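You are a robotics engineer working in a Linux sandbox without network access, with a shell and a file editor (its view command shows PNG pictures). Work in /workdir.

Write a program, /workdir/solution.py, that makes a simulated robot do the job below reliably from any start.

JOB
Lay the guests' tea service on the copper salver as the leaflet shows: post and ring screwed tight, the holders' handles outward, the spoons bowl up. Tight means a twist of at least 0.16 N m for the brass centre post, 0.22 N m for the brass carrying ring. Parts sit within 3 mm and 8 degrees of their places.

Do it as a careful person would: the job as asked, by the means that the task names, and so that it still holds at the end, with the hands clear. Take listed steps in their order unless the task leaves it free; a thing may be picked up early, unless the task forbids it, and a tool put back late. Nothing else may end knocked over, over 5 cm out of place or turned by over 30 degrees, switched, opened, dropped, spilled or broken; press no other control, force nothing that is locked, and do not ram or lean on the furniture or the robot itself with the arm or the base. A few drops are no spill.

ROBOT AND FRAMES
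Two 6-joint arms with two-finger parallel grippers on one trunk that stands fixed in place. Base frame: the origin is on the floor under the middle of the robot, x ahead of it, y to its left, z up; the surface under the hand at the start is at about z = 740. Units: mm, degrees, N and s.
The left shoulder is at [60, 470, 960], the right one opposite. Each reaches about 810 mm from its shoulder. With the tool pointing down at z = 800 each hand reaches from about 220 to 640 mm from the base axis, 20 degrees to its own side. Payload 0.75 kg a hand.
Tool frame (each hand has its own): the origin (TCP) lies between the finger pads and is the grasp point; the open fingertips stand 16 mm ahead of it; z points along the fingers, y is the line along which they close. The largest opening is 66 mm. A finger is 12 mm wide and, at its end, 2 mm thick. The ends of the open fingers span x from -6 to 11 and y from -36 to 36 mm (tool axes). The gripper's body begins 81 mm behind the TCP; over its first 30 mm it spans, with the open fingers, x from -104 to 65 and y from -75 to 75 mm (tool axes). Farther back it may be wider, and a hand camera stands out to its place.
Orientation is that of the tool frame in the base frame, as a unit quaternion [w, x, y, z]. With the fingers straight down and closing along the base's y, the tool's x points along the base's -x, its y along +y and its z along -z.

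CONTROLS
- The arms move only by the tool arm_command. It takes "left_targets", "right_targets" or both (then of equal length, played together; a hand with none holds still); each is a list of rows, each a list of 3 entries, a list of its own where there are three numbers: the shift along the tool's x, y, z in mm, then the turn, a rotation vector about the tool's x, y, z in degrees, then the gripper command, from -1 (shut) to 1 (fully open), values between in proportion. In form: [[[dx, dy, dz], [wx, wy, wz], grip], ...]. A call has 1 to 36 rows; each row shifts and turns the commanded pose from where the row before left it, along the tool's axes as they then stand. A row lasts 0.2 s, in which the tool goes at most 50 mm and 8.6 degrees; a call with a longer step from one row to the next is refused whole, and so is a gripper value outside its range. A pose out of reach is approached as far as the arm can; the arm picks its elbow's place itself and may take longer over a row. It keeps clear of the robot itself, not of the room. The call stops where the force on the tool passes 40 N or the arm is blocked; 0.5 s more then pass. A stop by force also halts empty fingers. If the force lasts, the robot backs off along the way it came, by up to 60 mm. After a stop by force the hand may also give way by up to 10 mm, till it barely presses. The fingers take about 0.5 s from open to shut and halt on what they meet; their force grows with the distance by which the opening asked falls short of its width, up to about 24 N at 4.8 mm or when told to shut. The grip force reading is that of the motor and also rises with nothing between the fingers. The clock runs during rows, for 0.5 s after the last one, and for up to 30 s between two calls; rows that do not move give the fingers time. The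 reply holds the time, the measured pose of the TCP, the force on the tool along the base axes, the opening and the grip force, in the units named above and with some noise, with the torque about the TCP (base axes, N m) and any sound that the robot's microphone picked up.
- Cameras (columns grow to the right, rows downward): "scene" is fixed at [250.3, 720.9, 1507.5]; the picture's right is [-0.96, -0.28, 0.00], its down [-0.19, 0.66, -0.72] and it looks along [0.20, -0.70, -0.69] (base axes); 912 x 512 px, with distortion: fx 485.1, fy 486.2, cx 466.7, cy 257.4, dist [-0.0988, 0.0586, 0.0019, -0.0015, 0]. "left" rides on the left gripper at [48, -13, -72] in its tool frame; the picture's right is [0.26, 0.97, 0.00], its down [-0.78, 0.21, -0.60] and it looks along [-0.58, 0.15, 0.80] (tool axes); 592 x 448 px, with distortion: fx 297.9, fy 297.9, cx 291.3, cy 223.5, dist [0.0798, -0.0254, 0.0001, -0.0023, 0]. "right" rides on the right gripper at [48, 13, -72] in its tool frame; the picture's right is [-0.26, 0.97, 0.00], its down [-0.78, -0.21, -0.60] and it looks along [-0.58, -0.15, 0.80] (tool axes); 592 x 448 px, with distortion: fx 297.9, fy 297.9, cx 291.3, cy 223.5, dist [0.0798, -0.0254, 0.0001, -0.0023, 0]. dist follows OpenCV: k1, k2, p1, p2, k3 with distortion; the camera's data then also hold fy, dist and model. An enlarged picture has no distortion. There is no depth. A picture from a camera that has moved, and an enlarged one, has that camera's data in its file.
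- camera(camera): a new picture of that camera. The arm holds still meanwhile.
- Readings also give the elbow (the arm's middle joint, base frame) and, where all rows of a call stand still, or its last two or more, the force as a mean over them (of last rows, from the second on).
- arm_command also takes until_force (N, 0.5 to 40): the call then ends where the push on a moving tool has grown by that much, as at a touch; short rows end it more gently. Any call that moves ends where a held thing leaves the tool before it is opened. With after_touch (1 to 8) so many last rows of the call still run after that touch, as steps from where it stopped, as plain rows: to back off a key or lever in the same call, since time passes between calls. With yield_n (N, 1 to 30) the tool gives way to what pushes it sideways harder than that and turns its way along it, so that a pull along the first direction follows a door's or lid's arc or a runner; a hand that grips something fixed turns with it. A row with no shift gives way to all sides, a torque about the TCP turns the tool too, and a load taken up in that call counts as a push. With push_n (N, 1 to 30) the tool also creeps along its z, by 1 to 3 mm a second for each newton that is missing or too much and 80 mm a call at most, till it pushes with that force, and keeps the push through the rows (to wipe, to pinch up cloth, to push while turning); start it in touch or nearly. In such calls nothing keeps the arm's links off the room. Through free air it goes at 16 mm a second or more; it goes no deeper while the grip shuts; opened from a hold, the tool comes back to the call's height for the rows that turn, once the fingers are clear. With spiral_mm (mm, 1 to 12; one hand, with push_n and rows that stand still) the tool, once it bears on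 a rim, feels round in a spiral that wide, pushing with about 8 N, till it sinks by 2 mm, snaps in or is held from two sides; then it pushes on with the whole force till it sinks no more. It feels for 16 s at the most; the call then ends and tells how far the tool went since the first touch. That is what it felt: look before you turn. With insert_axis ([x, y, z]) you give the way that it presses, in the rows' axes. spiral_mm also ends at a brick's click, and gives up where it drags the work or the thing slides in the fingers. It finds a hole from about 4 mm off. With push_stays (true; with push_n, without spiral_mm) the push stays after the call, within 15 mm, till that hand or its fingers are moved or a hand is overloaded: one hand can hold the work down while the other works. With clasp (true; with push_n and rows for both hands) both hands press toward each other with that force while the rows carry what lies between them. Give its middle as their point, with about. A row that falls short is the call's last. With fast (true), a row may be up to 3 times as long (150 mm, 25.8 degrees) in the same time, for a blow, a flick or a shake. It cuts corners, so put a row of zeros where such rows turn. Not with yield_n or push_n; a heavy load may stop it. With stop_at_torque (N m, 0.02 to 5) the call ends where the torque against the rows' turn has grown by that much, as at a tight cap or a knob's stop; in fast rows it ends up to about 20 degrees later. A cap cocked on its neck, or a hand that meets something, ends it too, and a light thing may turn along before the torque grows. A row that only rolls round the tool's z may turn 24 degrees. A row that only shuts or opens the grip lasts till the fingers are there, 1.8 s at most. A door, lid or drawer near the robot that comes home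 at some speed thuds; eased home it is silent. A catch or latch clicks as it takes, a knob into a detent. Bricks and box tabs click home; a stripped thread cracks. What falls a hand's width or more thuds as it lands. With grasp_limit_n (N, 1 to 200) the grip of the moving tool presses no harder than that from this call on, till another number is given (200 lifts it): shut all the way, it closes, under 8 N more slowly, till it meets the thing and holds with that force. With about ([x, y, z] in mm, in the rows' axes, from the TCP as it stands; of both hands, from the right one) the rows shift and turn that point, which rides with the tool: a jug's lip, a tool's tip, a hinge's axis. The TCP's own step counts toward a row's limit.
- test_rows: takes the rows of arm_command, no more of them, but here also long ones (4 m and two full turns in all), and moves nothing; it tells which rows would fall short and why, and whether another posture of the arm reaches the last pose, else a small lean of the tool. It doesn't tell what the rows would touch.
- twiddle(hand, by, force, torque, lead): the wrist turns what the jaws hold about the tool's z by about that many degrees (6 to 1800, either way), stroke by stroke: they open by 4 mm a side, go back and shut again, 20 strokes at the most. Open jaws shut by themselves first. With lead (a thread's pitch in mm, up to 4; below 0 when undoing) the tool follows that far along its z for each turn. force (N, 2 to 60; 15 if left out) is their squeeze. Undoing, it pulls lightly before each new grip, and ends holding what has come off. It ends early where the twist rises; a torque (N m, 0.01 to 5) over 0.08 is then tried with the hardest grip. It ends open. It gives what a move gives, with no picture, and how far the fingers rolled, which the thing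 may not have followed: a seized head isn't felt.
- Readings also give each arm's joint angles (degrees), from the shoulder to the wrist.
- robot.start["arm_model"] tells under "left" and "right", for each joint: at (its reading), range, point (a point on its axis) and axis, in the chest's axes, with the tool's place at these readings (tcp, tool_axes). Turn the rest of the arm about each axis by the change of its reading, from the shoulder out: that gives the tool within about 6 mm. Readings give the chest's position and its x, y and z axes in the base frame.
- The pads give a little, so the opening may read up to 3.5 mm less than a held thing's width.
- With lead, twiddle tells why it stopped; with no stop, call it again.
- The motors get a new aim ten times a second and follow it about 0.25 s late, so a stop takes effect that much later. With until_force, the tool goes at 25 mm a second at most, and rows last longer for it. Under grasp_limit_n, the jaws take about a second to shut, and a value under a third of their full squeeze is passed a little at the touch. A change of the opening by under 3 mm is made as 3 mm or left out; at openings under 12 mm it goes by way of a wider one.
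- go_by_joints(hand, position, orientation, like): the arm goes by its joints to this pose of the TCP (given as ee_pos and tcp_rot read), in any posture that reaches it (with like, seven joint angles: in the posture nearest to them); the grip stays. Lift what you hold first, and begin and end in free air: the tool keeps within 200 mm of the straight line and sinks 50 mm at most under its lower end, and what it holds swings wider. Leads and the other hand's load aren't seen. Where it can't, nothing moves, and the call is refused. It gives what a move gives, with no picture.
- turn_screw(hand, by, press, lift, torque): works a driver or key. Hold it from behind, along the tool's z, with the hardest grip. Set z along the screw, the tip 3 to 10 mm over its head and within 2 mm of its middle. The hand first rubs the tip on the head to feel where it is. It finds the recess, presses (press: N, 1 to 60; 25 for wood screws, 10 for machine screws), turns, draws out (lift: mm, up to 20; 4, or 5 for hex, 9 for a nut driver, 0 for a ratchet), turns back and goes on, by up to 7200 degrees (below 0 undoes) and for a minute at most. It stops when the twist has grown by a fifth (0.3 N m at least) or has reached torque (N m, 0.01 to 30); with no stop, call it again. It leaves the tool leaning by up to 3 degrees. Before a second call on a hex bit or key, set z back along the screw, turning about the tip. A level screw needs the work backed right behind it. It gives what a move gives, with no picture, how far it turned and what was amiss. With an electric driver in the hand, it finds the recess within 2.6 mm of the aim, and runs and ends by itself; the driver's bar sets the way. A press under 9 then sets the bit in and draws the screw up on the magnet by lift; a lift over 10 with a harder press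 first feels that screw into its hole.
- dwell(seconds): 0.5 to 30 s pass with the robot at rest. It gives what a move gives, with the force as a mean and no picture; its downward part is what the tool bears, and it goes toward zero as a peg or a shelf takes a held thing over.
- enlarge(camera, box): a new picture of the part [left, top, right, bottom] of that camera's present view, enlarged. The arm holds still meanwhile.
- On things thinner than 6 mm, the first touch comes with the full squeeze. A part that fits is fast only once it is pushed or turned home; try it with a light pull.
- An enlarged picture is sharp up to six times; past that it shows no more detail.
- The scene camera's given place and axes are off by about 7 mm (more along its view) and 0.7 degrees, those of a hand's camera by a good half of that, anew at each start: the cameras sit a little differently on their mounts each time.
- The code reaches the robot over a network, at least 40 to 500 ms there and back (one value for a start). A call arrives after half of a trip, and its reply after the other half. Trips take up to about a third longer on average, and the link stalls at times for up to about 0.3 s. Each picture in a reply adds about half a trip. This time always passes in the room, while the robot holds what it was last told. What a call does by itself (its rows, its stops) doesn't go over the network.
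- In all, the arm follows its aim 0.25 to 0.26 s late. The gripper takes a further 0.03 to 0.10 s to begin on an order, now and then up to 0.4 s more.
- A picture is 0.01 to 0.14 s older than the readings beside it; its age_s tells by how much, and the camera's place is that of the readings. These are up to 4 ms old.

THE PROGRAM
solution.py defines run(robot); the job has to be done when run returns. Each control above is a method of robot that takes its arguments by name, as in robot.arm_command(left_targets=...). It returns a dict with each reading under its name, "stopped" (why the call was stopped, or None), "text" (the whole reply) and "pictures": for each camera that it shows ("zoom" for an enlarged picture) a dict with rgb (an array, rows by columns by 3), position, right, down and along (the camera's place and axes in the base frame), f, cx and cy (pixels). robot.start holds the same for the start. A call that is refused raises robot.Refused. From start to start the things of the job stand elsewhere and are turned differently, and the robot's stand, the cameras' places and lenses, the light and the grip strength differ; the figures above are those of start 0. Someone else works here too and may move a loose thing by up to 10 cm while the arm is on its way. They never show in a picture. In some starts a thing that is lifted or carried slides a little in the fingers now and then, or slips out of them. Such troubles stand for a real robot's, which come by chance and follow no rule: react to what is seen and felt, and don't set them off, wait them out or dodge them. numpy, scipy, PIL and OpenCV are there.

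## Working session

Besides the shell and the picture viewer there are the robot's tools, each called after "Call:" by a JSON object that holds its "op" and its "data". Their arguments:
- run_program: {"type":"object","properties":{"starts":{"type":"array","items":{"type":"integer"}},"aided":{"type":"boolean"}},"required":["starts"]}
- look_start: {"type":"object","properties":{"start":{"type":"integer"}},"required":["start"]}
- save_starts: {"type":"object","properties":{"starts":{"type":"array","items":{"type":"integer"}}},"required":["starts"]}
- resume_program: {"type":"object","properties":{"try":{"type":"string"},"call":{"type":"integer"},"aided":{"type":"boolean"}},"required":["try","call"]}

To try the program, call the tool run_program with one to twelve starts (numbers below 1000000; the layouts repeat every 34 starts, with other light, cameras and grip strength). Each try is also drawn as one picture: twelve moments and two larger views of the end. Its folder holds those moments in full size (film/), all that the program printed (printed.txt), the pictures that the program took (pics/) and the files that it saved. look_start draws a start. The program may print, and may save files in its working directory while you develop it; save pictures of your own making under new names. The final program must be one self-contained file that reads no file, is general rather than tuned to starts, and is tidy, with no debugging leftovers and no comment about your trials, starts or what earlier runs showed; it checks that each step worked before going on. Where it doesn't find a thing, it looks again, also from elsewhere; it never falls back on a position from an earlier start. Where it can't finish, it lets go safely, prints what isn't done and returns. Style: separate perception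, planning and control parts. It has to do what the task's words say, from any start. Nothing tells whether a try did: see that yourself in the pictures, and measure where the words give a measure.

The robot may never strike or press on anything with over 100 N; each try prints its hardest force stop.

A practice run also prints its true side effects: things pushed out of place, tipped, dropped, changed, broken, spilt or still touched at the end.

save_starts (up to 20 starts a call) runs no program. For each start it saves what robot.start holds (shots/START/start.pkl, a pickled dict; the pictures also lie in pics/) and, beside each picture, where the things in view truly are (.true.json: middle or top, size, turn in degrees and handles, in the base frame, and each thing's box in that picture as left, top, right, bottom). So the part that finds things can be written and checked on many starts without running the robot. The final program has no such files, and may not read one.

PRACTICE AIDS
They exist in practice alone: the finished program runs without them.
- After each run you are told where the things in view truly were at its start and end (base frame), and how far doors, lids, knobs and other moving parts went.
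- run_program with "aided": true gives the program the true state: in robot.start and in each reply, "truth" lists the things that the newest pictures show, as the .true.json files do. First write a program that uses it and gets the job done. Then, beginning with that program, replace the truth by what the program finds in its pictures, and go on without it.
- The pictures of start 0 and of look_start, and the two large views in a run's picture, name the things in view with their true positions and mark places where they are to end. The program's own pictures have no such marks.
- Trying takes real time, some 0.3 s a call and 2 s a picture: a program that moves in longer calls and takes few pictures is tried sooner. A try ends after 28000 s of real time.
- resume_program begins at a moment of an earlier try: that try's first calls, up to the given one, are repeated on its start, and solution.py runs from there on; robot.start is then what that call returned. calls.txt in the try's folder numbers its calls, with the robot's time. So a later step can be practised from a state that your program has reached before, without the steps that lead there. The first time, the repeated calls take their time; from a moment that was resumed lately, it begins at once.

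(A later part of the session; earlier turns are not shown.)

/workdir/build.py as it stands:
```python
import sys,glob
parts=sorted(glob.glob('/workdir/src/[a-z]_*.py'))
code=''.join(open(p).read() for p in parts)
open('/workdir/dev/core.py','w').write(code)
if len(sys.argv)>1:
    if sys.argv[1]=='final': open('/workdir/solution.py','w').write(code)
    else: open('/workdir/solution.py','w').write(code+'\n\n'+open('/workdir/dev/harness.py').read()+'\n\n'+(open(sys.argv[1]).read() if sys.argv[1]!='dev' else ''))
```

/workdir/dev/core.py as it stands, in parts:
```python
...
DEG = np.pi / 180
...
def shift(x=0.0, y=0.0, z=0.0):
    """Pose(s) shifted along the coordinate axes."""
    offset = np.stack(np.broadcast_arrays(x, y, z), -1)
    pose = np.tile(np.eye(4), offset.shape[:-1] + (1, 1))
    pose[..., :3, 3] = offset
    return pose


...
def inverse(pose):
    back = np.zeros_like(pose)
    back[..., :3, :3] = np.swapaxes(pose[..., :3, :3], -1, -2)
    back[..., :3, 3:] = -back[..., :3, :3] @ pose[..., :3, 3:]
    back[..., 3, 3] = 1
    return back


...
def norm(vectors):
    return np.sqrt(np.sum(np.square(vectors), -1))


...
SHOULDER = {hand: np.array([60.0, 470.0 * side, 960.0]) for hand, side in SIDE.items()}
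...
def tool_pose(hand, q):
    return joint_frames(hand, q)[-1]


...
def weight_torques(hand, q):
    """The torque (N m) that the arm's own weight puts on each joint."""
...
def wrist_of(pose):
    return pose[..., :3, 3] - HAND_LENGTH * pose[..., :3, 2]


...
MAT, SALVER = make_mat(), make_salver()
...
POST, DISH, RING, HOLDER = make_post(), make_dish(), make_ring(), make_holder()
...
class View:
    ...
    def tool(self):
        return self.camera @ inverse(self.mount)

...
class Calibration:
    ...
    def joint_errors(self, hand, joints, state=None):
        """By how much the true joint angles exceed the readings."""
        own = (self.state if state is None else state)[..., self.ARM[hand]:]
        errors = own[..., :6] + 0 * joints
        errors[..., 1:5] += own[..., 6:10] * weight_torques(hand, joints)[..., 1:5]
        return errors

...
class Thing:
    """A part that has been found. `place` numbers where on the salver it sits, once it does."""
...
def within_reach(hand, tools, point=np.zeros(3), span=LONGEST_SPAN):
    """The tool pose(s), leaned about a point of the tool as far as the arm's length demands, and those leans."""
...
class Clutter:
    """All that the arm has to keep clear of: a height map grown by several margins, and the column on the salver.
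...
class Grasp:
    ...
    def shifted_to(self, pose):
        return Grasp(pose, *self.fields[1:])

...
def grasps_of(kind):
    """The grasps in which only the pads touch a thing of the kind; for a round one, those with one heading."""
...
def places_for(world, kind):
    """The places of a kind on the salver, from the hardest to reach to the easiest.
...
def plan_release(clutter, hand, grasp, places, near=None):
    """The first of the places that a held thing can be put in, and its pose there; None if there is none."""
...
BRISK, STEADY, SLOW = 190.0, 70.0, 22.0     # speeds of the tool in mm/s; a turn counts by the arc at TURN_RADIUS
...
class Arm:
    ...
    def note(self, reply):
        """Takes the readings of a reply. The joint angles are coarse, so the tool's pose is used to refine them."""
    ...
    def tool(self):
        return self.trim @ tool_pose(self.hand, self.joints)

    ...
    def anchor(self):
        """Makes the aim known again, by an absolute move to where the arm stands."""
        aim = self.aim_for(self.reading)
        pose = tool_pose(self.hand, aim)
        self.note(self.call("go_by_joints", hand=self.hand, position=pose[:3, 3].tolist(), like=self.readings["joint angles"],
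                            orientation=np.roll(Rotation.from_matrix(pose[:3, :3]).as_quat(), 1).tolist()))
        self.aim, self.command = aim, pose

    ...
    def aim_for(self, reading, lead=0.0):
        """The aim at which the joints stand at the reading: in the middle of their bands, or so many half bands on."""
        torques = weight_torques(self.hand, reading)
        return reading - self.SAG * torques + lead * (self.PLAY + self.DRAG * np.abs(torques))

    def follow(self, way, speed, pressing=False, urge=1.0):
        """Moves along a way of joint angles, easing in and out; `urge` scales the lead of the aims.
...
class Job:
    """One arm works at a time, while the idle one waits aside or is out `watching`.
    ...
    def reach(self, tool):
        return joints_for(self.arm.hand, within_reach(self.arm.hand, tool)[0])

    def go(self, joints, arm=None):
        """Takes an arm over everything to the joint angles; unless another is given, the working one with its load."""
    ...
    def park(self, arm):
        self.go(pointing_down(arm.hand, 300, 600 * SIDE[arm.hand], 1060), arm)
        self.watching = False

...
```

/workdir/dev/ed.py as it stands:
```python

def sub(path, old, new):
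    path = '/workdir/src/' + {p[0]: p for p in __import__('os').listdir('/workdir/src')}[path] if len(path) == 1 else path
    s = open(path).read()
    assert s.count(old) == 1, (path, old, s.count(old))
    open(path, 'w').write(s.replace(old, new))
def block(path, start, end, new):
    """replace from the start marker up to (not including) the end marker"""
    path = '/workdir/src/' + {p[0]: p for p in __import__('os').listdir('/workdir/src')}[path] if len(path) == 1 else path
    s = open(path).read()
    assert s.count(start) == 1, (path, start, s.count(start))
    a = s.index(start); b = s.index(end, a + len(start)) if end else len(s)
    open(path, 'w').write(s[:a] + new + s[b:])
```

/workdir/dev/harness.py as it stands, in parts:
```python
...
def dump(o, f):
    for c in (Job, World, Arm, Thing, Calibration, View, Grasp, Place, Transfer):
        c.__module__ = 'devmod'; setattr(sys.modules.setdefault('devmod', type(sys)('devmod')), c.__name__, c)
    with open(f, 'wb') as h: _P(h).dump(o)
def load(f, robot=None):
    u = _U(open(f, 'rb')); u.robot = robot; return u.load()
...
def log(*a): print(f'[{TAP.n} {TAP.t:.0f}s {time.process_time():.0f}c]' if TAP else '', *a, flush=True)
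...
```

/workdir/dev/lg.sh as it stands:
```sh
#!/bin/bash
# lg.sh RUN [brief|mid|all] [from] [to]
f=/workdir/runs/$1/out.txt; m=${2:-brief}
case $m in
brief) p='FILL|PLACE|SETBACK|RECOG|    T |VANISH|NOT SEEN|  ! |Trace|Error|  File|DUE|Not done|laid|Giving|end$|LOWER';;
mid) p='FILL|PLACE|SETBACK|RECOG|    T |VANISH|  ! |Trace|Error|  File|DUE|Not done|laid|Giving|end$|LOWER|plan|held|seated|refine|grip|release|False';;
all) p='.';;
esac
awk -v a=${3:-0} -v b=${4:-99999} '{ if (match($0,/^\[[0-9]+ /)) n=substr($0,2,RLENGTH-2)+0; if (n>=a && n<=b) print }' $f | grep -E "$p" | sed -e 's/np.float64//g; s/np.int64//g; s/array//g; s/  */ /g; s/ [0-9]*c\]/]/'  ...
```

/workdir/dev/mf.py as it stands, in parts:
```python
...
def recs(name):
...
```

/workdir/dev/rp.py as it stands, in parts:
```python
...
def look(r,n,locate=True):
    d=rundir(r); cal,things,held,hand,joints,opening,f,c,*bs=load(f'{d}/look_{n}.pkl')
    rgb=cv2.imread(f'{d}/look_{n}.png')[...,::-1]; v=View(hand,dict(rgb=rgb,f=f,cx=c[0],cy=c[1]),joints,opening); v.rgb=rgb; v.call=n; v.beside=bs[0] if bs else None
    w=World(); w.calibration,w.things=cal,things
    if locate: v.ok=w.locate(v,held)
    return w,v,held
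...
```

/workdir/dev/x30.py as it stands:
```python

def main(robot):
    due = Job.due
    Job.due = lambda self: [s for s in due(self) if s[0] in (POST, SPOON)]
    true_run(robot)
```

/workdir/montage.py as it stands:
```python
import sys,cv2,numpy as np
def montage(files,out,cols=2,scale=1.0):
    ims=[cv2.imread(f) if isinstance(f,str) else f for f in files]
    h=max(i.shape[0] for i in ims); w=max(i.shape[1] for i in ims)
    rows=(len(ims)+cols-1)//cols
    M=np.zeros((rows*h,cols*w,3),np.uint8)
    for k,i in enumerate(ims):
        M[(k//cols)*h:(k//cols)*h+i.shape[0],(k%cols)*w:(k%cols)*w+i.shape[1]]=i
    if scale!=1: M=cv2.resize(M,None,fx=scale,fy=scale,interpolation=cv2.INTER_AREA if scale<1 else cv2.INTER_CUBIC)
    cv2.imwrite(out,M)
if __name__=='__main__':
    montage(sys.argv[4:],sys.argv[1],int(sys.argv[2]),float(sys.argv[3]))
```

```bash
cd /workdir; ls -la --time-style=full-iso runs/028_start0/out.txt runs/028_start0/look_1*.png | head -3; W=210 dev/lg.sh 028_start24 all 62 92 | grep -v SETBACK; echo; W=210 dev/lg.sh 028_start3 all 300 325 | grep -v SETBACK
```

```text
-rw-r--r-- 1 agent agent 418694 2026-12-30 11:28:02.539721548 +0000 runs/028_start0/look_102.png
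-rw-r--r-- 1 agent agent 418315 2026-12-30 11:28:06.779721727 +0000 runs/028_start0/look_105.png
-rw-r--r-- 1 agent agent 435484 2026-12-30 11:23:56.651711177 +0000 runs/028_start0/look_11.png
[62 157s] locate left True mat [532.85 170.37 -0.26 -30.72 12.44 3.31] trim [-0.46 0.92 0.67 -0.06 -0.01 -0.09] tool [434. 243. 830.]
[62 157s] checkpoint 62
[62 157s] FILL post 0
[62 157s] plan ('post', '[603.7 -29.9 752.2] t0.2 y3', 'left', (3.5), None)
[62 157s] grip ((2), 'w', (27.6), ([600.82, -27.6 , 828.41]), ([ 0.57, -0.51, -0.64]))
[65 164s] locate left True mat [532.91 170.14 -0.26 -30.75 12.47 3.31] trim [-0.27 0.2 -0.55 0.01 -0.11 -0.06] tool [566. 4. 871.]
[65 164s] refine post [603.4 -30.9 751.5] t0.3 y3 moved [-0.3 -0.8 -0.7] sup 0.81 [[164.0, 198.0]]
[65 164s] grip ((2), 'w', (27.6), ([600.92, -28.6 , 827.72]), ([ 0.56, -0.51, -0.65]))
[66 166s] slide 70.0 err [-0.01 0.58 0.74] [-0.01 -0.01 -0.46] F [-2.1, 2.2, -0.3]
[67 168s] slide 70.0 err [-0.33 1.42 0.45] [-0.17 0.17 0.12] F [-4.8, 3.4, -0.9]
[68 168s] locate left True mat [532.92 170.03 -0.25 -30.77 12.49 3.31] trim [-0.07 0.22 -0.12 0.03 -0.09 -0.07] tool [588. -16. 843.]
[68 168s] refine post [603.3 -30.7 751.7] t0.1 y3 moved [-0.2 0.3 0.2] sup 0.72 [[205.0, 280.0]]
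[68 168s] settle 0 err [ 0.47 0.75 -0.1 ]
[69 174s] slide 22.0 err [ 0.02 -0.5 1.16] [-0.06 -0.11 -0.28] F [3.8, -3.4, -0.8]
[69 174s] settle 0 err [ 0.02 -0.5 1.16]
[70 175s] grip 0 gap 27.0 26.7
[70 175s] runout 52.9 [-0. 3.4 77.43]
[71 176s] slide 70.0 err [-0.54 1.08 -3.71] [-0.11 0.41 0.09] F [-2.2, 1.3, -2.9]
[72 176s] locate left True mat [532.88 170.01 -0.24 -30.77 12.51 3.31] trim [-0.04 0.5 -0.07 0.04 -0.03 -0.08] tool [600. -27. 837.]
[72 176s] held post change [-1. 0.1 1.1 -0.1 -1.3 0. ] foot [55.1 0.4 54.7] dfoot [-2.2 0.2 2.4] [604.6 -30.9 759.9] t0.6 y48 sup 0.65 [[186.0, 283.0]] gap 27.0
[72 176s] release (0, '[502.2 182.6 764. ] t0.0 y123', ([ 0.63, 0.41, -0.66]))
[73 179s] ! arm_command stopped in row 5 (left hand): the force on the tool passed its limit at 40 N (the readings are from after the stop); the commanded pose is now the measured one ['stops so far: 1, the har
Setback: the left arm was stopped: stopped in row 5 (left hand): the force on the tool passed its limit at 40 N (the readings are from after the stop); the commanded pose is now the measured one.
[74 179s] locate left True mat [532.92 169.91 -0.24 -30.78 12.53 3.31] trim [ 0.25 0.41 -0.66 0.01 0. -0.05] tool [595. -23. 866.]
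[74 179s] held post change [ 0.1 -0. 0.1 0. -0.5 -0. ] foot [54.7 0.4 55.2] dfoot [-0.4 -0.1 0.5] [594.4 -21.6 788.7] t4.5 y48 sup 0.65 [[189.0, 287.0]] gap 27.0
[74 179s] release (None, '[401.2 45.3 752. ] t0.0 y105', ([ 0.72, 0.19, -0.66]))
[77 185s] ! arm_command stopped in row 4 (left hand): the force on the tool passed its limit at 40 N (the readings are from after the stop); the commanded pose is now the measured one ['stops so far: 2, the har
Setback: the left arm was stopped: stopped in row 4 (left hand): the force on the tool passed its limit at 40 N (the readings are from after the stop); the commanded pose is now the measured one.
[78 185s] locate left False mat [532.92 169.91 -0.24 -30.78 12.53 3.31] trim [ 0. 0. 0. 0. -0. 0.] tool [584. -20. 859.]
[78 185s] held post change [-0. -0. 0. 0. 0.1 -0. ] foot [54.7 0.3 55.1] dfoot [ 0. -0. -0.] [579.8 -15.6 781.3] t8.3 y48 sup 0.68 [[195.0, 284.0]] gap 27.0
[78 185s] release (None, '[401.2 45.3 752. ] t0.0 y105', ([ 0.72, 0.19, -0.66]))
[80 188s] ! arm_command stopped in row 5 (left hand): the force on the tool passed its limit at 40 N (the readings are from after the stop); the commanded pose is now the measured one ['stops so far: 3, the har
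Setback: the left arm was stopped: stopped in row 5 (left hand): the force on the tool passed its limit at 40 N (the readings are from after the stop); the commanded pose is now the measured one.
[81 188s] locate left True mat [532.99 169.78 -0.25 -30.8 12.57 3.31] trim [ 0.35 0.09 -0.79 0.03 -0.03 -0.03] tool [581. -17. 879.]
[81 188s] held post change [-0. 0. -0. -0. 0. -0.] foot [54.7 0.3 55.1] dfoot [-0. -0. -0.] [576.4 -11.7 801.7] t9.0 y48 sup 0.67 [[195.0, 285.0]] gap 27.0
[81 188s] release (None, '[401.3 45.1 752. ] t0.0 y105', ([ 0.72, 0.19, -0.66]))
[84 194s] ! arm_command stopped in row 5 (left hand): the force on the tool passed its limit at 40 N (the readings are from after the stop); the commanded pose is now the measured one ['stops so far: 4, the har
Setback: the left arm was stopped: stopped in row 5 (left hand): the force on the tool passed its limit at 40 N (the readings are from after the stop); the commanded pose is now the measured one.
[85 194s] locate left False mat [532.99 169.78 -0.25 -30.8 12.57 3.31] trim [ 0. 0. 0. -0. 0. -0.] tool [568. -14. 863.]
[85 194s] held post change [ 0. -0. -0. 0. -0.1 -0. ] foot [54.7 0.2 55.2] dfoot [-0. -0.1 0. ] [558.4 -5.4 786.8] t12.9 y50 sup 0.68 [[196.0, 284.0]] gap 27.0
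[85 194s] release (None, '[401.3 45.1 752. ] t0.0 y105', ([ 0.72, 0.19, -0.66]))
[87 198s] ! arm_command stopped in row 5 (left hand): the force on the tool passed its limit at 40 N (the readings are from after the stop); the commanded pose is now the measured one ['stops so far: 5, the har
Setback: the left arm was stopped: stopped in row 5 (left hand): the force on the tool passed its limit at 40 N (the readings are from after the stop); the commanded pose is now the measured one.
[88 198s] locate left True mat [533.06 169.65 -0.25 -30.82 12.59 3.3 ] trim [ 0.48 0.09 -0.77 0.01 -0.04 -0.02] tool [563. -10. 882.]
[88 198s] held post change [ 0. 0. -0. -0. -0. -0.] foot [54.7 0.3 55.2] dfoot [-0. 0. -0.] [552.8 -0. 805.4] t14.4 y49 sup 0.69 [[201.0, 285.0]] gap 27.0
[88 198s] release (None, '[401.3 45. 752. ] t0.0 y105', ([ 0.72, 0.19, -0.66]))
[90 202s] ! arm_command stopped in row 4 (left hand): the force on the tool passed its limit at 40 N (the readings are from after the stop); the commanded pose is now the measured one ['stops so far: 6, the har
Setback: the left arm was stopped: stopped in row 4 (left hand): the force on the tool passed its limit at 40 N (the readings are from after the stop); the commanded pose is now the measured one.
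[91 202s] locate left True mat [533.12 169.57 -0.25 -30.84 12.63 3.3 ] trim [ 0.33 0.27 -0.82 -0.03 -0.04 0.02] tool [559. -6. 881.]
[91 202s] held post change [ 0.7 -0.1 -1.1 0.1 -0.9 0.2] foot [54.5 0.3 54.9] dfoot [-0.2 -0. -0.3] [546.8 5.5 806. ] t15.2 y49 sup 0.72 [[208.0, 285.0]] gap 27.0
[91 202s] release (None, '[401.4 44.9 752. ] t0.0 y105', ([ 0.71, 0.19, -0.68]))

[300 509s] locate left True mat [488.17 220.21 0.03 4.64 -2.35 -0.49] trim [-1.07 0.01 0.71 0. -0.03 -0.09] tool [392. 230. 912.]
[300 509s] seated spoon [426.1 284.4 756.5] t2.9 y43 moved [-0.8 -0.4 0.5] sup 0.56 [[44.0, 76.0], [43.0, 70.0], [33.0, 64.0]]
[300 509s] PLACE spoon 1 off [1.3 2.4 0.4] tilt 2.9 yaw 179
[300 509s] RECOGNISE [-139.71 -16.95] [ 20.29 143.05] True 3 views; missing [] 
 T spoon [428. 282. 809.] t3 1
[300 509s] checkpoint 300
[300 509s] FILL spoon 3
[300 509s] plan ('spoon', '[634.3 -40.8 752.1] t5.5 y93', 'left', (2.9), None)
[300 509s] grip ((37), 'w', (4.8), ([623.44, -37.65, 847.41]), ([ 0.5 , -0.69, -0.53]))
[302 514s] locate left False mat [488.17 220.21 0.03 4.64 -2.35 -0.49] trim [ 0. 0. 0. -0. 0. 0.] tool [604. -11. 870.]
[302 514s] seated spoon [633. -41.6 751.5] t5.0 y93 moved [-1.3 -0.8 -0.6] sup 0.58 [[53.0, 86.0]]
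[302 514s] grip ((37), 'w', (4.8), ([622.85, -38.52, 846.85]), ([ 0.49, -0.69, -0.53]))
[303 516s] slide 70.0 err [-1.32 -0.5 0.53] [0.02 0.25 0.02] F [0.4, 0.2, -1.0]
[304 518s] slide 70.0 err [-2.24 -0.14 0.61] [0.23 0.07 0.16] F [1.7, -1.3, -1.1]
[305 518s] locate left False mat [488.17 220.21 0.03 4.64 -2.35 -0.49] trim [-0. 0. 0. 0. 0. 0.] tool [610. -23. 859.]
[305 518s] seated spoon [634.1 -40. 751.4] t5.4 y93 moved [ 1.2 1.6 -0.1] sup 0.52 [[55.0, 102.0]]
[307 521s] settle 2 err [-0.02 -0.08 1.19]
[308 526s] slide 22.0 err [-0.23 0.2 0.46] [ 0.08 -0.35 0.22] F [5.2, -2.2, -1.4]
[308 526s] settle 0 err [-0.23 0.2 0.46]
[309 528s] grip 0 gap 3.8 27.5
[310 530s] ! arm_command stopped in row 6 (left hand): the force on the tool passed its limit at 40 N (the readings are from after the stop); the commanded pose is now the measured one ['stops so far: 1, the ha
Setback: the left arm was stopped: stopped in row 6 (left hand): the force on the tool passed its limit at 40 N (the readings are from after the stop); the commanded pose is now the measured one.
[311 530s] locate left False mat [488.17 220.21 0.03 4.64 -2.35 -0.49] trim [ 0. 0. 0. -0. -0. -0.] tool [621. -36. 847.]
[311 530s] held spoon change [ 0. -0.1 0. -0.6 -0. -0.8] foot [76.1 -0.6 58.1] dfoot [ 0. -0.6 0. ] [626.4 -36.4 751.9] t2.7 y124 sup 0.51 [[46.0, 87.0]] gap 3.8
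[311 530s] release (None, '[425.8 151.9 756. ] t0.0 y-135', ([ 0.59, 0.57, -0.57]))
[313 532s] ! arm_command stopped in row 4 (left hand): the force on the tool passed its limit at 40 N (the readings are from after the stop); the commanded pose is now the measured one ['stops so far: 2, the ha
Setback: the left arm was stopped: stopped in row 4 (left hand): the force on the tool passed its limit at 40 N (the readings are from after the stop); the commanded pose is now the measured one.
[314 532s] locate left False mat [488.17 220.21 0.03 4.64 -2.35 -0.49] trim [ 0. 0. 0. -0. -0. -0.] tool [591. -33. 854.]
[314 532s] held spoon change [-0. -0.2 -0. -1.1 -0. -0.5] foot [76.1 -0.2 58.1] dfoot [-0.1 0.3 -0. ] [592.3 -32.2 758. ] t2.7 y124 sup 0.54 [[51.0, 89.0]] gap 4.0
[314 532s] release (None, '[425.8 151.9 756. ] t0.0 y-135', ([ 0.6 , 0.56, -0.57]))
[318 542s] plan watch [ 102.09 -271.93 220.17] [ 0.7 -0.71 0. ]
[320 547s] locate right True mat [488.17 220.2 0.03 -20.97 11.16 -3.26] trim [-0.34 0.14 -0.22 -0.02 -0.11 -0.02] tool [508. -74. 954.]
[321 547s] locate left True mat [488.19 220.19 0.03 -20.56 11.37 -3.41] trim [ 0.28 0.06 -0.29 -0.04 0.07 -0.03] tool [423. 149. 905.]
[321 547s] held spoon change [ 0.5 0.1 2.9 -5. -0.7 -1.9] foot [75.8 2.6 61.8] dfoot [-0.3 2.8 3.8] [426.3 155.1 807.4] t1.3 y-130 sup 0.6 [[43.0, 85.0], [34.0, 41.0]] gap 3.8
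[321 547s] release (None, '[397.3 169.1 756. ] t0.0 y-123', ([ 0.54, 0.61, -0.58]))
[325 558s] plan watch [ 131.71 -252.68 201.49] [ 0.83 -0.55 -0. ]
```

```bash
cd /workdir; sed -n 71,80p runs/028_start24/calls.txt | cut -c1-300; ls runs/028_start24 | grep -v look_ ; cd dev; cat > /tmp/q.py <<'E'
from rp import *
for r,ns in (('028_start24',(68,72,74,78,81,85,88,91)),('028_start3',(305,311,314))):
  for n in ns:
    w,v,held=look(r,n,False); t=tool_pose(v.hand,v.joints); print(n,v.joints/DEG,'span',norm(wrist_of(t)-SHOULDER[v.hand]).round(1),t[:3,3], w.calibration.joint_errors(v.hand,v.joints)/DEG)
E
PYTHONPATH=. python3 /tmp/q.py; grep -h "  ! " ../runs/028_start24/out.txt | head -2 | cut -c1-900
```

```text
71 176.3 s arm_command
72 176.6 s enlarge
73 179.2 s arm_command
74 179.6 s enlarge
75 181.2 s go_by_joints
76 183.1 s arm_command
77 184.7 s arm_command
78 185.0 s enlarge
79 186.6 s go_by_joints
80 188.5 s arm_command
calls.txt
film
film.png
out.txt
pics
printed.txt
solution.py
state_108.pkl
state_242.pkl
state_288.pkl
state_62.pkl
[73 179s 29c]   ! arm_command stopped in row 5 (left hand): the force on the tool passed its limit at 40 N (the readings are from after the stop); the commanded pose is now the measured one ['stops so far: 1, the hardest at 40 N', 'stopped in row 5 (left hand): the force on the tool passed its limit at 40 N (the readings are from after the stop); the commanded pose is now the measured one']
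[77 185s 29c]   ! arm_command stopped in row 4 (left hand): the force on the tool passed its limit at 40 N (the readings are from after the stop); the commanded pose is now the measured one ['stops so far: 2, the hardest at 40 N', 'stopped in row 4 (left hand): the force on the tool passed its limit at 40 N (the readings are from after the stop); the commanded pose is now the measured one']Traceback (most recent call last):
  File "/tmp/q.py", line 1, in <module>
    from rp import *
  File "/workdir/dev/rp.py", line 3, in <module>
    exec(open('/workdir/dev/core.py').read()); exec(open('/workdir/dev/harness.py').read())
    ~~~~^^^^^^^^^^^^^^^^^^^^^^^^^^^^^^^^^^^^^
  File "<string>", line 11, in <module>
ModuleNotFoundError: No module named 'cv2'
```

```bash
cd /workdir/dev; cp /tmp/q.py q.py; python3 q.py
```

```text
68 [-42.51  56.58  53.37   0.9   19.78  -1.51] span 565.3 [590.55 -14.92 845.5 ] [-0.22  0.14 -0.12  0.24  0.83  0.44]
72 [-42.59  62.2   43.08   0.89  24.58  -1.81] span 582.6 [602.64 -26.97 840.14] [-0.23  0.15 -0.14  0.23  0.78  0.43]
74 [-42.61  61.49  36.18   0.69  37.68  -1.6 ] span 591.5 [598.06 -22.89 868.71] [-0.22  0.15 -0.14  0.22  0.78  0.43]
78 [-43.21  61.1   36.69   1.58  41.28  -2.72] span 591.0 [586.88 -19.96 861.33] [-0.22  0.15 -0.16  0.21  0.81  0.43]
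81 [-43.13  59.31  36.09   1.3   44.39  -2.3 ] span 591.6 [584.65 -17.19 881.13] [-0.22  0.15 -0.16  0.21  0.81  0.43]
85 [-44.17  58.95  38.12   3.4   46.8   -6.1 ] span 589.2 [570.43 -13.81 865.78] [-0.23  0.16 -0.18  0.21  0.83  0.42]
88 [-44.19  57.84  36.29   3.19  51.26  -5.52] span 591.4 [566.76 -10.57 883.59] [-0.23  0.16 -0.18  0.21  0.84  0.42]
91 [-44.21  57.3   36.79   2.99  53.    -5.22] span 590.8 [562.07  -6.82 883.09] [-0.23  0.17 -0.21  0.21  0.85  0.41]
305 [-37.99  60.37  47.35 -44.21  21.97  52.99] span 576.0 [608.1  -24.1  857.89] [-0.12 -0.23  0.47  0.37 -1.25  2.93]
311 [-38.48  68.99  30.5  -28.01  30.59  34.69] span 597.3 [619.03 -35.34 845.69] [-0.12 -0.22  0.47  0.37 -1.26  2.93]
314 [-39.63  60.53  45.04 -32.51  27.83  38.79] span 579.7 [589.12 -33.26 852.12] [-0.12 -0.23  0.47  0.37 -1.25  2.93]
```

```bash
cd /workdir
cat > dev/x31.py <<'E'

def main(robot):
    job = Job(robot); job.park(job.arms["right"]); arm = job.arms["left"]; recs = []
    def post(sh, el): return np.array([-60, sh, el, 0, 20, 0]) * DEG
    def base(el): return post(62 - (el - 36) * 0.62, el)
    def safe(f):
        for _ in range(4):
            try: return f()
            except Setback: pass
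    arm.follow(np.linspace(arm.joints, base(60), 30), STEADY)
    for el in (60, 45, 36, 30, 26):
        for s in [(1, 0), (-1, 0), (1, 1), (-1, -1), (1, -1), (-1, 1), (0, 1), (0, -1)]:
            safe(lambda: arm.follow(base(el), 40))
            st = 0
            try: arm.follow(arm.joints + np.r_[0, s, 0, 0, 0] * 1.5 * DEG, SLOW, pressing=True)
            except Setback: st = 1
            recs.append(('A', el, s, st, arm.aim, arm.reading, arm.readings))
            log('EXP A', el, s, st, arm.readings['wrist_force'], round(norm(np.array(arm.readings['wrist_force'])), 1))
    for el in (50, 42, 36, 30):
        for name, d in (('up', (-10, 0)), ('in', (-12, 20)), ('upext', (-12, -3))):
            out = []
            for speed in (70, 120, 190):
                for back in (0, 1):
                    a, b = base(el), base(el) + np.r_[0, d, 0, 0, 0] * DEG
                    if back: a, b = b, a
                    safe(lambda: arm.follow(a, 40))
                    st = '.'
                    try: arm.follow(np.linspace(a, b, 10), speed)
                    except Setback as e: st = 'X' + str(arm.stopped)[15:17]
                    out.append(st)
            log('EXP B', el, name, out)
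    pickle.dump(recs, open('recs.pkl', 'wb'))
E
python3 build.py dev/x31.py
```

```text
(no output)
```

Call:
{"op": "run_program", "data": {"starts": [2,24]}}

```text
start 2: the program ran to its end; ended at 435 s after 228 calls; force stops 0; side effects: none; picture: runs/029_start2/film.png
truly, at the start (base frame, mm): copper service salver middle [385.0, 120.0, 774.0], turned -90.0 degrees; copper sugar dish middle [253.0, -77.0, 769.0], turned -4.0 degrees; copper glass holder middle [266.0, 327.0, 774.0], turned 90.0 degrees; blue-rimmed tea glass middle [226.0, 560.0, 765.0], turned -168.0 degrees; copper glass lid middle [246.0, -224.0, 770.0], turned -69.0 degrees; guest spoon middle [527.0, -15.0, 804.0], turned -90.0 degrees; copper glass holder middle [352.0, 327.0, 774.0], turned 90.0 degrees; blue-rimmed tea glass middle [352.0, 435.0, 795.0], turned -90.0 degrees; copper glass lid middle [356.0, -266.0, 761.0], turned 2.0 degrees; guest spoon middle [527.0, -57.0, 804.0], turned -90.0 degrees; copper glass holder middle [438.0, 327.0, 774.0], turned 90.0 degrees; blue-rimmed tea glass middle [438.0, 435.0, 795.0], turned -90.0 degrees; copper glass lid middle [347.0, -193.0, 770.0], turned -88.0 degrees; guest spoon middle [527.0, -99.0, 804.0], turned -90.0 degrees; copper glass holder middle [524.0, 327.0, 774.0], turned 90.0 degrees; blue-rimmed tea glass middle [524.0, 435.0, 795.0], turned -90.0 degrees
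truly, at the end (base frame, mm): copper service salver middle [385.0, 120.0, 774.0], turned -90.0 degrees; copper sugar dish middle [253.0, -77.0, 769.0], turned -4.0 degrees; copper glass holder middle [266.0, 327.0, 774.0], turned 90.0 degrees; blue-rimmed tea glass middle [226.0, 560.0, 765.0], turned -168.0 degrees; copper glass lid middle [246.0, -224.0, 770.0], turned -69.0 degrees; guest spoon middle [527.0, -15.0, 804.0], turned -90.0 degrees; copper glass holder middle [352.0, 327.0, 774.0], turned 90.0 degrees; blue-rimmed tea glass middle [352.0, 435.0, 795.0], turned -90.0 degrees; copper glass lid middle [356.0, -266.0, 761.0], turned 2.0 degrees; guest spoon middle [527.0, -57.0, 804.0], turned -90.0 degrees; copper glass holder middle [438.0, 327.0, 774.0], turned 90.0 degrees; blue-rimmed tea glass middle [438.0, 435.0, 795.0], turned -90.0 degrees; copper glass lid middle [347.0, -193.0, 770.0], turned -88.0 degrees; guest spoon middle [527.0, -99.0, 804.0], turned -90.0 degrees; copper glass holder middle [524.0, 327.0, 774.0], turned 90.0 degrees; blue-rimmed tea glass middle [524.0, 435.0, 795.0], turned -90.0 degrees

start 24: the program ran to its end; ended at 513 s after 230 calls; force stops 0; side effects: none; picture: runs/029_start24/film.png
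truly, at the start (base frame, mm): copper service salver middle [535.0, 170.0, 774.0], turned -90.0 degrees; copper sugar dish middle [400.0, -25.0, 769.0], turned 115.0 degrees; copper glass holder middle [416.0, 377.0, 774.0], turned 90.0 degrees; blue-rimmed tea glass middle [413.0, 564.0, 783.0], turned 18.0 degrees; copper glass lid middle [411.0, -138.0, 770.0], turned 155.0 degrees; guest spoon middle [677.0, 35.0, 804.0], turned -90.0 degrees; copper glass holder middle [502.0, 377.0, 774.0], turned 90.0 degrees; blue-rimmed tea glass middle [502.0, 485.0, 795.0], turned -90.0 degrees; copper glass lid middle [502.0, -148.0, 770.0], turned -90.0 degrees; guest spoon middle [677.0, -7.0, 804.0], turned -90.0 degrees; copper glass holder middle [588.0, 377.0, 774.0], turned 90.0 degrees; blue-rimmed tea glass middle [588.0, 485.0, 795.0], turned -90.0 degrees; copper glass lid middle [625.0, -241.0, 758.0], turned -174.0 degrees; guest spoon middle [677.0, -49.0, 804.0], turned -90.0 degrees; copper glass holder middle [674.0, 377.0, 774.0], turned 90.0 degrees; blue-rimmed tea glass middle [674.0, 485.0, 795.0], turned -90.0 degrees
truly, at the end (base frame, mm): copper service salver middle [535.0, 170.0, 774.0], turned -90.0 degrees; copper sugar dish middle [400.0, -25.0, 769.0], turned 115.0 degrees; copper glass holder middle [416.0, 377.0, 774.0], turned 90.0 degrees; blue-rimmed tea glass middle [413.0, 564.0, 783.0], turned 18.0 degrees; copper glass lid middle [411.0, -138.0, 770.0], turned 155.0 degrees; guest spoon middle [677.0, 35.0, 804.0], turned -90.0 degrees; copper glass holder middle [502.0, 377.0, 774.0], turned 90.0 degrees; blue-rimmed tea glass middle [502.0, 485.0, 795.0], turned -90.0 degrees; copper glass lid middle [502.0, -148.0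, 770.0], turned -90.0 degrees; guest spoon middle [677.0, -7.0, 804.0], turned -90.0 degrees; copper glass holder middle [588.0, 377.0, 774.0], turned 90.0 degrees; blue-rimmed tea glass middle [588.0, 485.0, 795.0], turned -90.0 degrees; copper glass lid middle [625.0, -241.0, 758.0], turned -174.0 degrees; guest spoon middle [677.0, -49.0, 804.0], turned -90.0 degrees; copper glass holder middle [674.0, 377.0, 774.0], turned 90.0 degrees; blue-rimmed tea glass middle [674.0, 485.0, 795.0], turned -90.0 degrees
```

```bash
cd /workdir; for s in 2 24; do grep -h -E "EXP|Error|Trace" runs/029_start$s/out.txt | cut -d']' -f2- | cut -c1-90 > /tmp/e$s.txt; done; paste /tmp/e2.txt /tmp/e24.txt
```

```text
 EXP A 60 (1, 0) 0 [-0.8, 2.1, 1.4] 2.6	 EXP A 60 (1, 0) 0 [0.9, -0.8, 0.2] 1.2
 EXP A 60 (-1, 0) 0 [4.8, -7.1, -2.8] 9.0	 EXP A 60 (-1, 0) 0 [3.3, -7.4, -3.3] 8.7
 EXP A 60 (1, 1) 0 [-2.2, 3.3, 1.4] 4.2	 EXP A 60 (1, 1) 0 [0.4, -1.3, 1.7] 2.2
 EXP A 60 (-1, -1) 0 [0.9, -1.4, -4.1] 4.4	 EXP A 60 (-1, -1) 0 [2.7, -4.3, -2.8] 5.8
 EXP A 60 (1, -1) 0 [-4.2, 7.7, 0.3] 8.8	 EXP A 60 (1, -1) 0 [-4.6, 7.7, 0.2] 9.0
 EXP A 60 (-1, 1) 0 [5.4, -9.8, -1.4] 11.3	 EXP A 60 (-1, 1) 0 [6.0, -9.9, -2.0] 11.7
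 EXP A 60 (0, 1) 0 [4.0, -3.9, 0.3] 5.6	 EXP A 60 (0, 1) 0 [2.5, -5.1, -1.1] 5.8
 EXP A 60 (0, -1) 0 [-1.4, 3.5, -1.5] 4.1	 EXP A 60 (0, -1) 0 [-1.8, 2.9, -1.8] 3.9
 EXP A 45 (1, 0) 0 [0.8, -1.2, 1.5] 2.1	 EXP A 45 (1, 0) 0 [-4.3, 9.0, 1.2] 10.0
 EXP A 45 (-1, 0) 0 [4.1, -4.6, -2.8] 6.8	 EXP A 45 (-1, 0) 0 [7.2, -11.2, -2.3] 13.5
 EXP A 45 (1, 1) 0 [-3.6, 4.3, 0.7] 5.7	 EXP A 45 (1, 1) 0 [1.8, -2.1, 0.9] 2.9
 EXP A 45 (-1, -1) 0 [3.2, -7.0, -2.5] 8.1	 EXP A 45 (-1, -1) 0 [5.9, -10.6, -1.4] 12.2
 EXP A 45 (1, -1) 0 [-5.5, 9.4, 1.6] 11.0	 EXP A 45 (1, -1) 0 [-5.6, 9.4, 1.3] 11.0
 EXP A 45 (-1, 1) 0 [7.7, -12.4, -1.7] 14.7	 EXP A 45 (-1, 1) 0 [6.8, -12.0, -1.8] 13.9
 EXP A 45 (0, 1) 0 [3.8, -6.3, -0.9] 7.4	 EXP A 45 (0, 1) 0 [3.5, -6.8, -0.2] 7.7
 EXP A 45 (0, -1) 0 [-2.0, 2.5, -1.1] 3.4	 EXP A 45 (0, -1) 0 [-3.1, 5.6, -1.7] 6.6
 EXP A 36 (1, 0) 0 [-6.5, 8.8, 1.2] 11.0	 EXP A 36 (1, 0) 0 [0.8, -1.2, 2.3] 2.7
 EXP A 36 (-1, 0) 0 [6.9, -11.7, -2.1] 13.7	 EXP A 36 (-1, 0) 0 [8.4, -14.4, -1.9] 16.8
 EXP A 36 (1, 1) 0 [-0.8, 1.2, 2.3] 2.7	 EXP A 36 (1, 1) 0 [-2.2, 2.4, 1.5] 3.6
 EXP A 36 (-1, -1) 0 [5.5, -8.4, -2.8] 10.4	 EXP A 36 (-1, -1) 0 [0.1, -1.7, -3.0] 3.4
 EXP A 36 (1, -1) 0 [-5.8, 11.3, 1.2] 12.8	 EXP A 36 (1, -1) 0 [-5.5, 10.8, 1.2] 12.2
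 EXP A 36 (-1, 1) 0 [7.3, -12.0, -2.4] 14.2	 EXP A 36 (-1, 1) 0 [8.4, -14.1, -2.0] 16.5
 EXP A 36 (0, 1) 0 [5.7, -7.8, -1.0] 9.7	 EXP A 36 (0, 1) 0 [3.7, -8.1, -0.6] 8.9
 EXP A 36 (0, -1) 0 [-3.0, 4.7, -1.8] 5.9	 EXP A 36 (0, -1) 0 [-0.9, -0.6, -0.2] 1.1
 EXP A 30 (1, 0) 0 [-4.8, 8.6, 0.9] 9.9	 EXP A 30 (1, 0) 0 [-3.4, 6.3, 1.6] 7.3
 EXP A 30 (-1, 0) 0 [1.2, -1.8, -2.7] 3.5	 EXP A 30 (-1, 0) 0 [-0.8, 1.2, -1.5] 2.1
 EXP A 30 (1, 1) 0 [1.0, -3.7, 2.3] 4.5	 EXP A 30 (1, 1) 0 [-2.3, 3.2, 1.3] 4.1
 EXP A 30 (-1, -1) 0 [8.7, -13.9, -1.4] 16.5	 EXP A 30 (-1, -1) 0 [3.2, -7.3, -2.2] 8.3
 EXP A 30 (1, -1) 0 [-5.7, 11.0, 1.5] 12.5	 EXP A 30 (1, -1) 0 [-6.2, 11.0, 1.2] 12.7
 EXP A 30 (-1, 1) 0 [8.0, -14.4, -2.8] 16.7	 EXP A 30 (-1, 1) 0 [7.3, -13.4, -2.4] 15.4
 EXP A 30 (0, 1) 0 [-1.6, 1.6, 0.1] 2.3	 EXP A 30 (0, 1) 0 [1.9, -1.1, -1.7] 2.8
 EXP A 30 (0, -1) 0 [-1.5, 4.6, -0.9] 4.9	 EXP A 30 (0, -1) 0 [-4.5, 5.9, -1.4] 7.6
 EXP A 26 (1, 0) 0 [1.2, -1.5, 2.0] 2.8	 EXP A 26 (1, 0) 0 [-6.2, 11.5, 2.1] 13.2
 EXP A 26 (-1, 0) 0 [1.8, -2.6, -3.1] 4.4	 EXP A 26 (-1, 0) 0 [7.7, -14.0, -2.2] 16.1
 EXP A 26 (1, 1) 0 [-4.3, 6.8, 1.1] 8.1	 EXP A 26 (1, 1) 0 [1.2, -1.8, 0.9] 2.3
 EXP A 26 (-1, -1) 0 [6.5, -12.2, -1.4] 13.9	 EXP A 26 (-1, -1) 0 [6.9, -12.4, -1.5] 14.3
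 EXP A 26 (1, -1) 0 [-5.5, 9.8, 1.5] 11.3	 EXP A 26 (1, -1) 0 [-5.2, 9.6, 1.9] 11.1
 EXP A 26 (-1, 1) 0 [7.6, -15.0, -1.8] 16.9	 EXP A 26 (-1, 1) 0 [7.4, -12.7, -1.7] 14.8
 EXP A 26 (0, 1) 0 [-1.8, 3.3, -0.1] 3.8	 EXP A 26 (0, 1) 0 [5.6, -9.0, -1.7] 10.7
 EXP A 26 (0, -1) 0 [-2.7, 3.6, -2.0] 4.9	 EXP A 26 (0, -1) 0 [-1.5, -0.1, -1.1] 1.9
 EXP B 50 up ['.', '.', '.', '.', '.', '.']	 EXP B 50 up ['.', '.', '.', '.', '.', '.']
 EXP B 50 in ['.', '.', '.', '.', '.', '.']	 EXP B 50 in ['.', '.', '.', '.', '.', '.']
 EXP B 50 upext ['.', '.', '.', '.', '.', '.']	 EXP B 50 upext ['.', '.', '.', '.', '.', '.']
 EXP B 42 up ['.', '.', '.', '.', '.', '.']	 EXP B 42 up ['.', '.', '.', '.', '.', '.']
 EXP B 42 in ['.', '.', '.', '.', '.', '.']	 EXP B 42 in ['.', '.', '.', '.', '.', '.']
 EXP B 42 upext ['.', '.', '.', '.', '.', '.']	 EXP B 42 upext ['.', '.', '.', '.', '.', '.']
 EXP B 36 up ['.', '.', '.', '.', '.', '.']	 EXP B 36 up ['.', '.', '.', '.', '.', '.']
 EXP B 36 in ['.', '.', '.', '.', '.', '.']	 EXP B 36 in ['.', '.', '.', '.', '.', '.']
 EXP B 36 upext ['.', '.', '.', '.', '.', '.']	 EXP B 36 upext ['.', '.', '.', '.', '.', '.']
 EXP B 30 up ['.', '.', '.', '.', '.', '.']	 EXP B 30 up ['.', '.', '.', '.', '.', '.']
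 EXP B 30 in ['.', '.', '.', '.', '.', '.']	 EXP B 30 in ['.', '.', '.', '.', '.', '.']
 EXP B 30 upext ['.', '.', '.', '.', '.', '.']	 EXP B 30 upext ['.', '.', '.', '.', '.', '.']
```

```bash
cd /workdir; ls runs/028_start24/film; python3 - <<'E'
import cv2,glob
from montage import montage
f=sorted(glob.glob('runs/028_start24/film/*.png'))
ims=[cv2.imread(x) for x in f[3:5]]+[cv2.imread('runs/028_start24/look_74.png'),cv2.imread('runs/028_start24/look_91.png')]
print([i.shape for i in ims])
ims=[cv2.resize(i,(760,int(760*i.shape[0]/i.shape[1]))) for i in ims]
montage(ims,'v/m.png',2)
E
```

```text
00_0s.png
01_28s.png
02_50s.png
03_77s.png
04_109s.png
05_157s.png
06_187s.png
07_233s.png
08_293s.png
09_364s.png
10_434s.png
11_528s.png
[(400, 640, 3), (400, 640, 3), (450, 592, 3), (450, 592, 3)]
```

View /workdir/v/m.png

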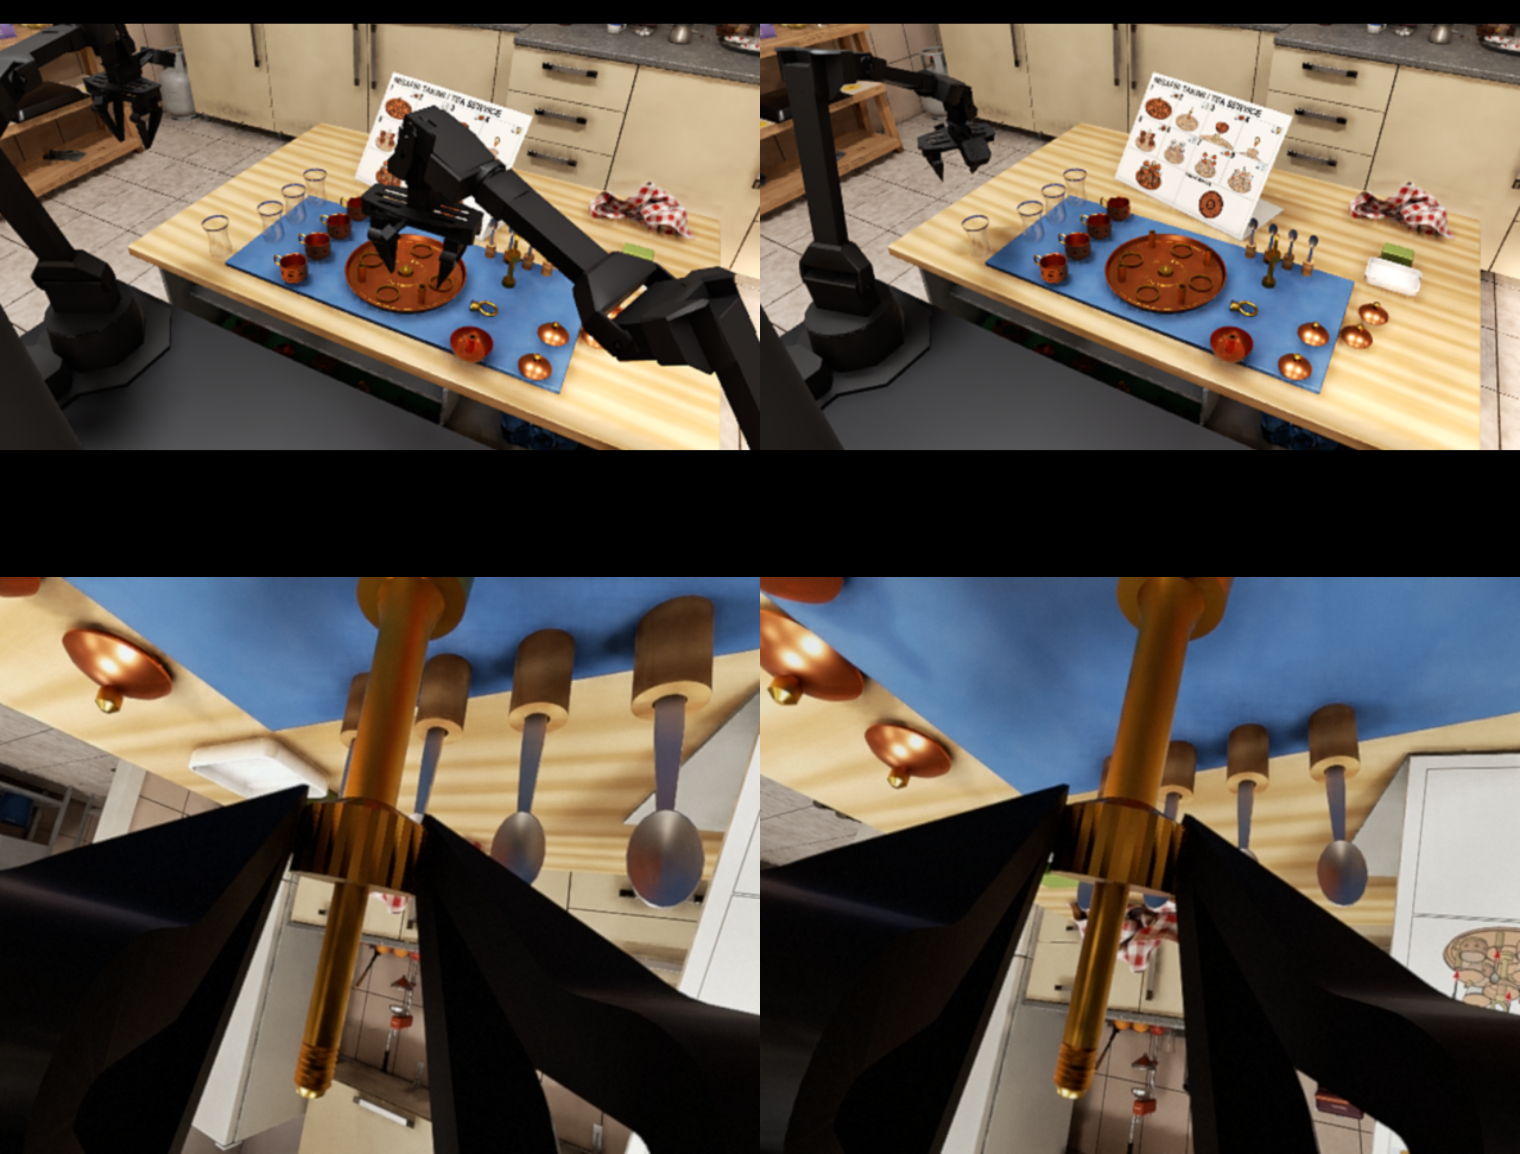

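```bash
cd /workdir/dev; cat > q.py <<'E'
from rp import *
job,_=load('/workdir/runs/028_start24/state_62.pkl')
w,v,held=look('028_start24',72)
arm=job.arms['left']; arm.calibration=w.calibration; job.world=w; arm.reading=v.joints; arm.aim=arm.aim_for(v.joints); arm.command=tool_pose('left',arm.aim); arm.opening=0; arm.gap=27
job.held=Thing(POST,np.eye(4)); job.grasp=grasps_of(POST)[2].shifted_to(inverse(held[1]))
pl,pose=plan_release(Clutter(w),'left',job.grasp,places_for(w,POST))
hover=within_reach('left',shift(z=22)@pose@job.grasp.pose)[0]
def send(aims):
    print('call'); 
    for a in aims: print('  ',a/DEG,tool_pose('left',a)[:3,3])
    arm.aim=aims[-1]; arm.reading=aims[-1]+aims[-1]-arm.aim_for(aims[-1])
arm.send=send
job.go(job.reach(hover))
E
python3 q.py
```

```text
call
   [-42.59  56.99  41.38   0.62  28.01  -1.5 ] [606.7  -31.07 911.32]
   [-42.59  55.02  39.31   0.51  32.05  -1.37] [605.38 -29.95 942.06]
   [-42.59  53.82  35.75   0.42  36.82  -1.25] [604.   -28.8  972.81]
   [-42.59  53.82  35.75   0.42  36.82  -1.25] [604.   -28.8  972.81]
   [-42.59  54.87  36.08   0.57  36.64  -1.42] [604.04 -28.41 957.17]
call
   [-42.9   53.3   37.41   1.91  37.53  -3.9 ] [599.69 -25.95 964.3 ]
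   [-43.23  52.25  39.41   4.31  38.97  -8.55] [594.81 -19.74 958.15]
   [-43.72  50.68  42.42   7.91  41.12 -15.51] [587.49  -9.4  949.7 ]
   [-44.21  49.12  45.43  11.52  43.28 -22.48] [580.19   2.07 942.28]
   [-44.7   47.55  48.44  15.12  45.43 -29.45] [572.95  14.55 935.96]
   [-45.2   45.99  51.45  18.73  47.59 -36.42] [565.79  27.92 930.83]
   [-45.69  44.43  54.46  22.34  49.74 -43.38] [558.75  42.03 926.94]
   [-46.18  42.87  57.47  25.94  51.9  -50.35] [551.85  56.74 924.33]
   [-46.67  41.32  60.48  29.55  54.05 -57.32] [545.1   71.91 923.02]
   [-47.17  39.76  63.49  33.15  56.21 -64.28] [538.51  87.38 923.03]
   [-47.66  38.21  66.51  36.76  58.36 -71.25] [532.08 103.01 924.36]
   [-48.15  36.65  69.52  40.36  60.52 -78.22] [525.82 118.66 926.98]
   [-48.64  35.1   72.53  43.96  62.67 -85.18] [519.7  134.17 930.85]
   [-49.13  33.55  75.54  47.55  64.83 -92.15] [513.71 149.42 935.93]
   [-49.63  32.    78.55  51.14  66.99 -99.12] [507.83 164.27 942.15]
   [ -49.95   30.97   80.56   53.54   68.42 -103.76] [503.96 173.89 946.9 ]
   [ -50.12   30.45   81.56   54.73   69.14 -106.09] [502.03 178.6  949.44]
   [ -50.12   30.45   81.56   54.73   69.14 -106.09] [502.03 178.6  949.44]
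   [ -49.97   31.3    81.23   54.58   68.96 -105.92] [503.48 178.22 943.23]
call
   [ -49.97   32.5    81.84   54.92   68.41 -106.63] [502.92 178.99 929.88]
   [ -49.97   33.25   82.36   55.31   67.68 -107.74] [502.91 178.91 920.99]
   [ -49.97   34.44   83.03   55.91   66.62 -109.39] [502.89 178.78 907.66]
   [ -49.97   35.69   83.6    56.53   65.6  -111.02] [502.87 178.67 894.34]
   [ -49.97   37.01   84.05   57.17   64.63 -112.63] [502.84 178.56 881.01]
   [ -49.97   37.93   84.28   57.61   64.   -113.68] [502.82 178.49 872.13]
   [ -49.97   38.4    84.38   57.83   63.7  -114.21] [502.81 178.47 867.69]
   [ -49.97   38.4    84.38   57.83   63.7  -114.21] [502.81 178.47 867.69]
   [ -49.97   37.54   84.05   57.68   63.88 -114.04] [504.21 176.76 876.77]
```

```bash
cd /workdir; cat > dev/x32.py <<'E'

def main(robot):
    job, _ = load('/workdir/runs/028_start24/state_62.pkl', robot); arm = job.arms['left']; arm.note(robot.start); arm.aim = None; arm.opening = 0
    arm.anchor(); q0 = arm.reading.copy()
    def show(tag): log('EXP', tag, 'q', arm.reading[1:5] / DEG, 'lag', (arm.reading - arm.aim)[1:3] / DEG if arm.aim is not None else None, 'F', arm.readings['wrist_force'], 'tau', weight_torques('left', arm.reading)[1].round(2), arm.tool[:3, 3].round())
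    def to(q, n=1):
        if arm.aim is None: arm.anchor()
        try: arm.send(np.linspace(arm.aim, q, n + 1)[1:])
        except Setback: log('EXP stop')
    show('start')
    for i in range(8):
        to((arm.aim if arm.aim is not None else arm.aim_for(arm.reading)) + np.r_[0, -1, 0, 0, 0, 0] * DEG, 2); show('up1')
    for el, wr in ((43, 25), (36, 37), (36, 20), (28, 20), (50, 25)):
        base = np.r_[q0[0], np.array([57 - (el - 43) * .62, el, 0, wr, 0]) * DEG]
        to(arm.aim_for(base, np.eye(6)[1]), 12); show(f'base {el} {wr}')
        to(arm.aim_for(base - np.eye(6)[1] * 4 * DEG, -np.eye(6)[1]), 10); show(' slow')
        to(arm.aim, 5); show(' wait')
        to(arm.aim_for(base, np.eye(6)[1]), 8)
        to(arm.aim_for(base - np.eye(6)[1] * 7 * DEG, -np.eye(6)[1]), 3); show(' fast')
E
python3 build.py dev/x32.py
```

```text
(no output)
```

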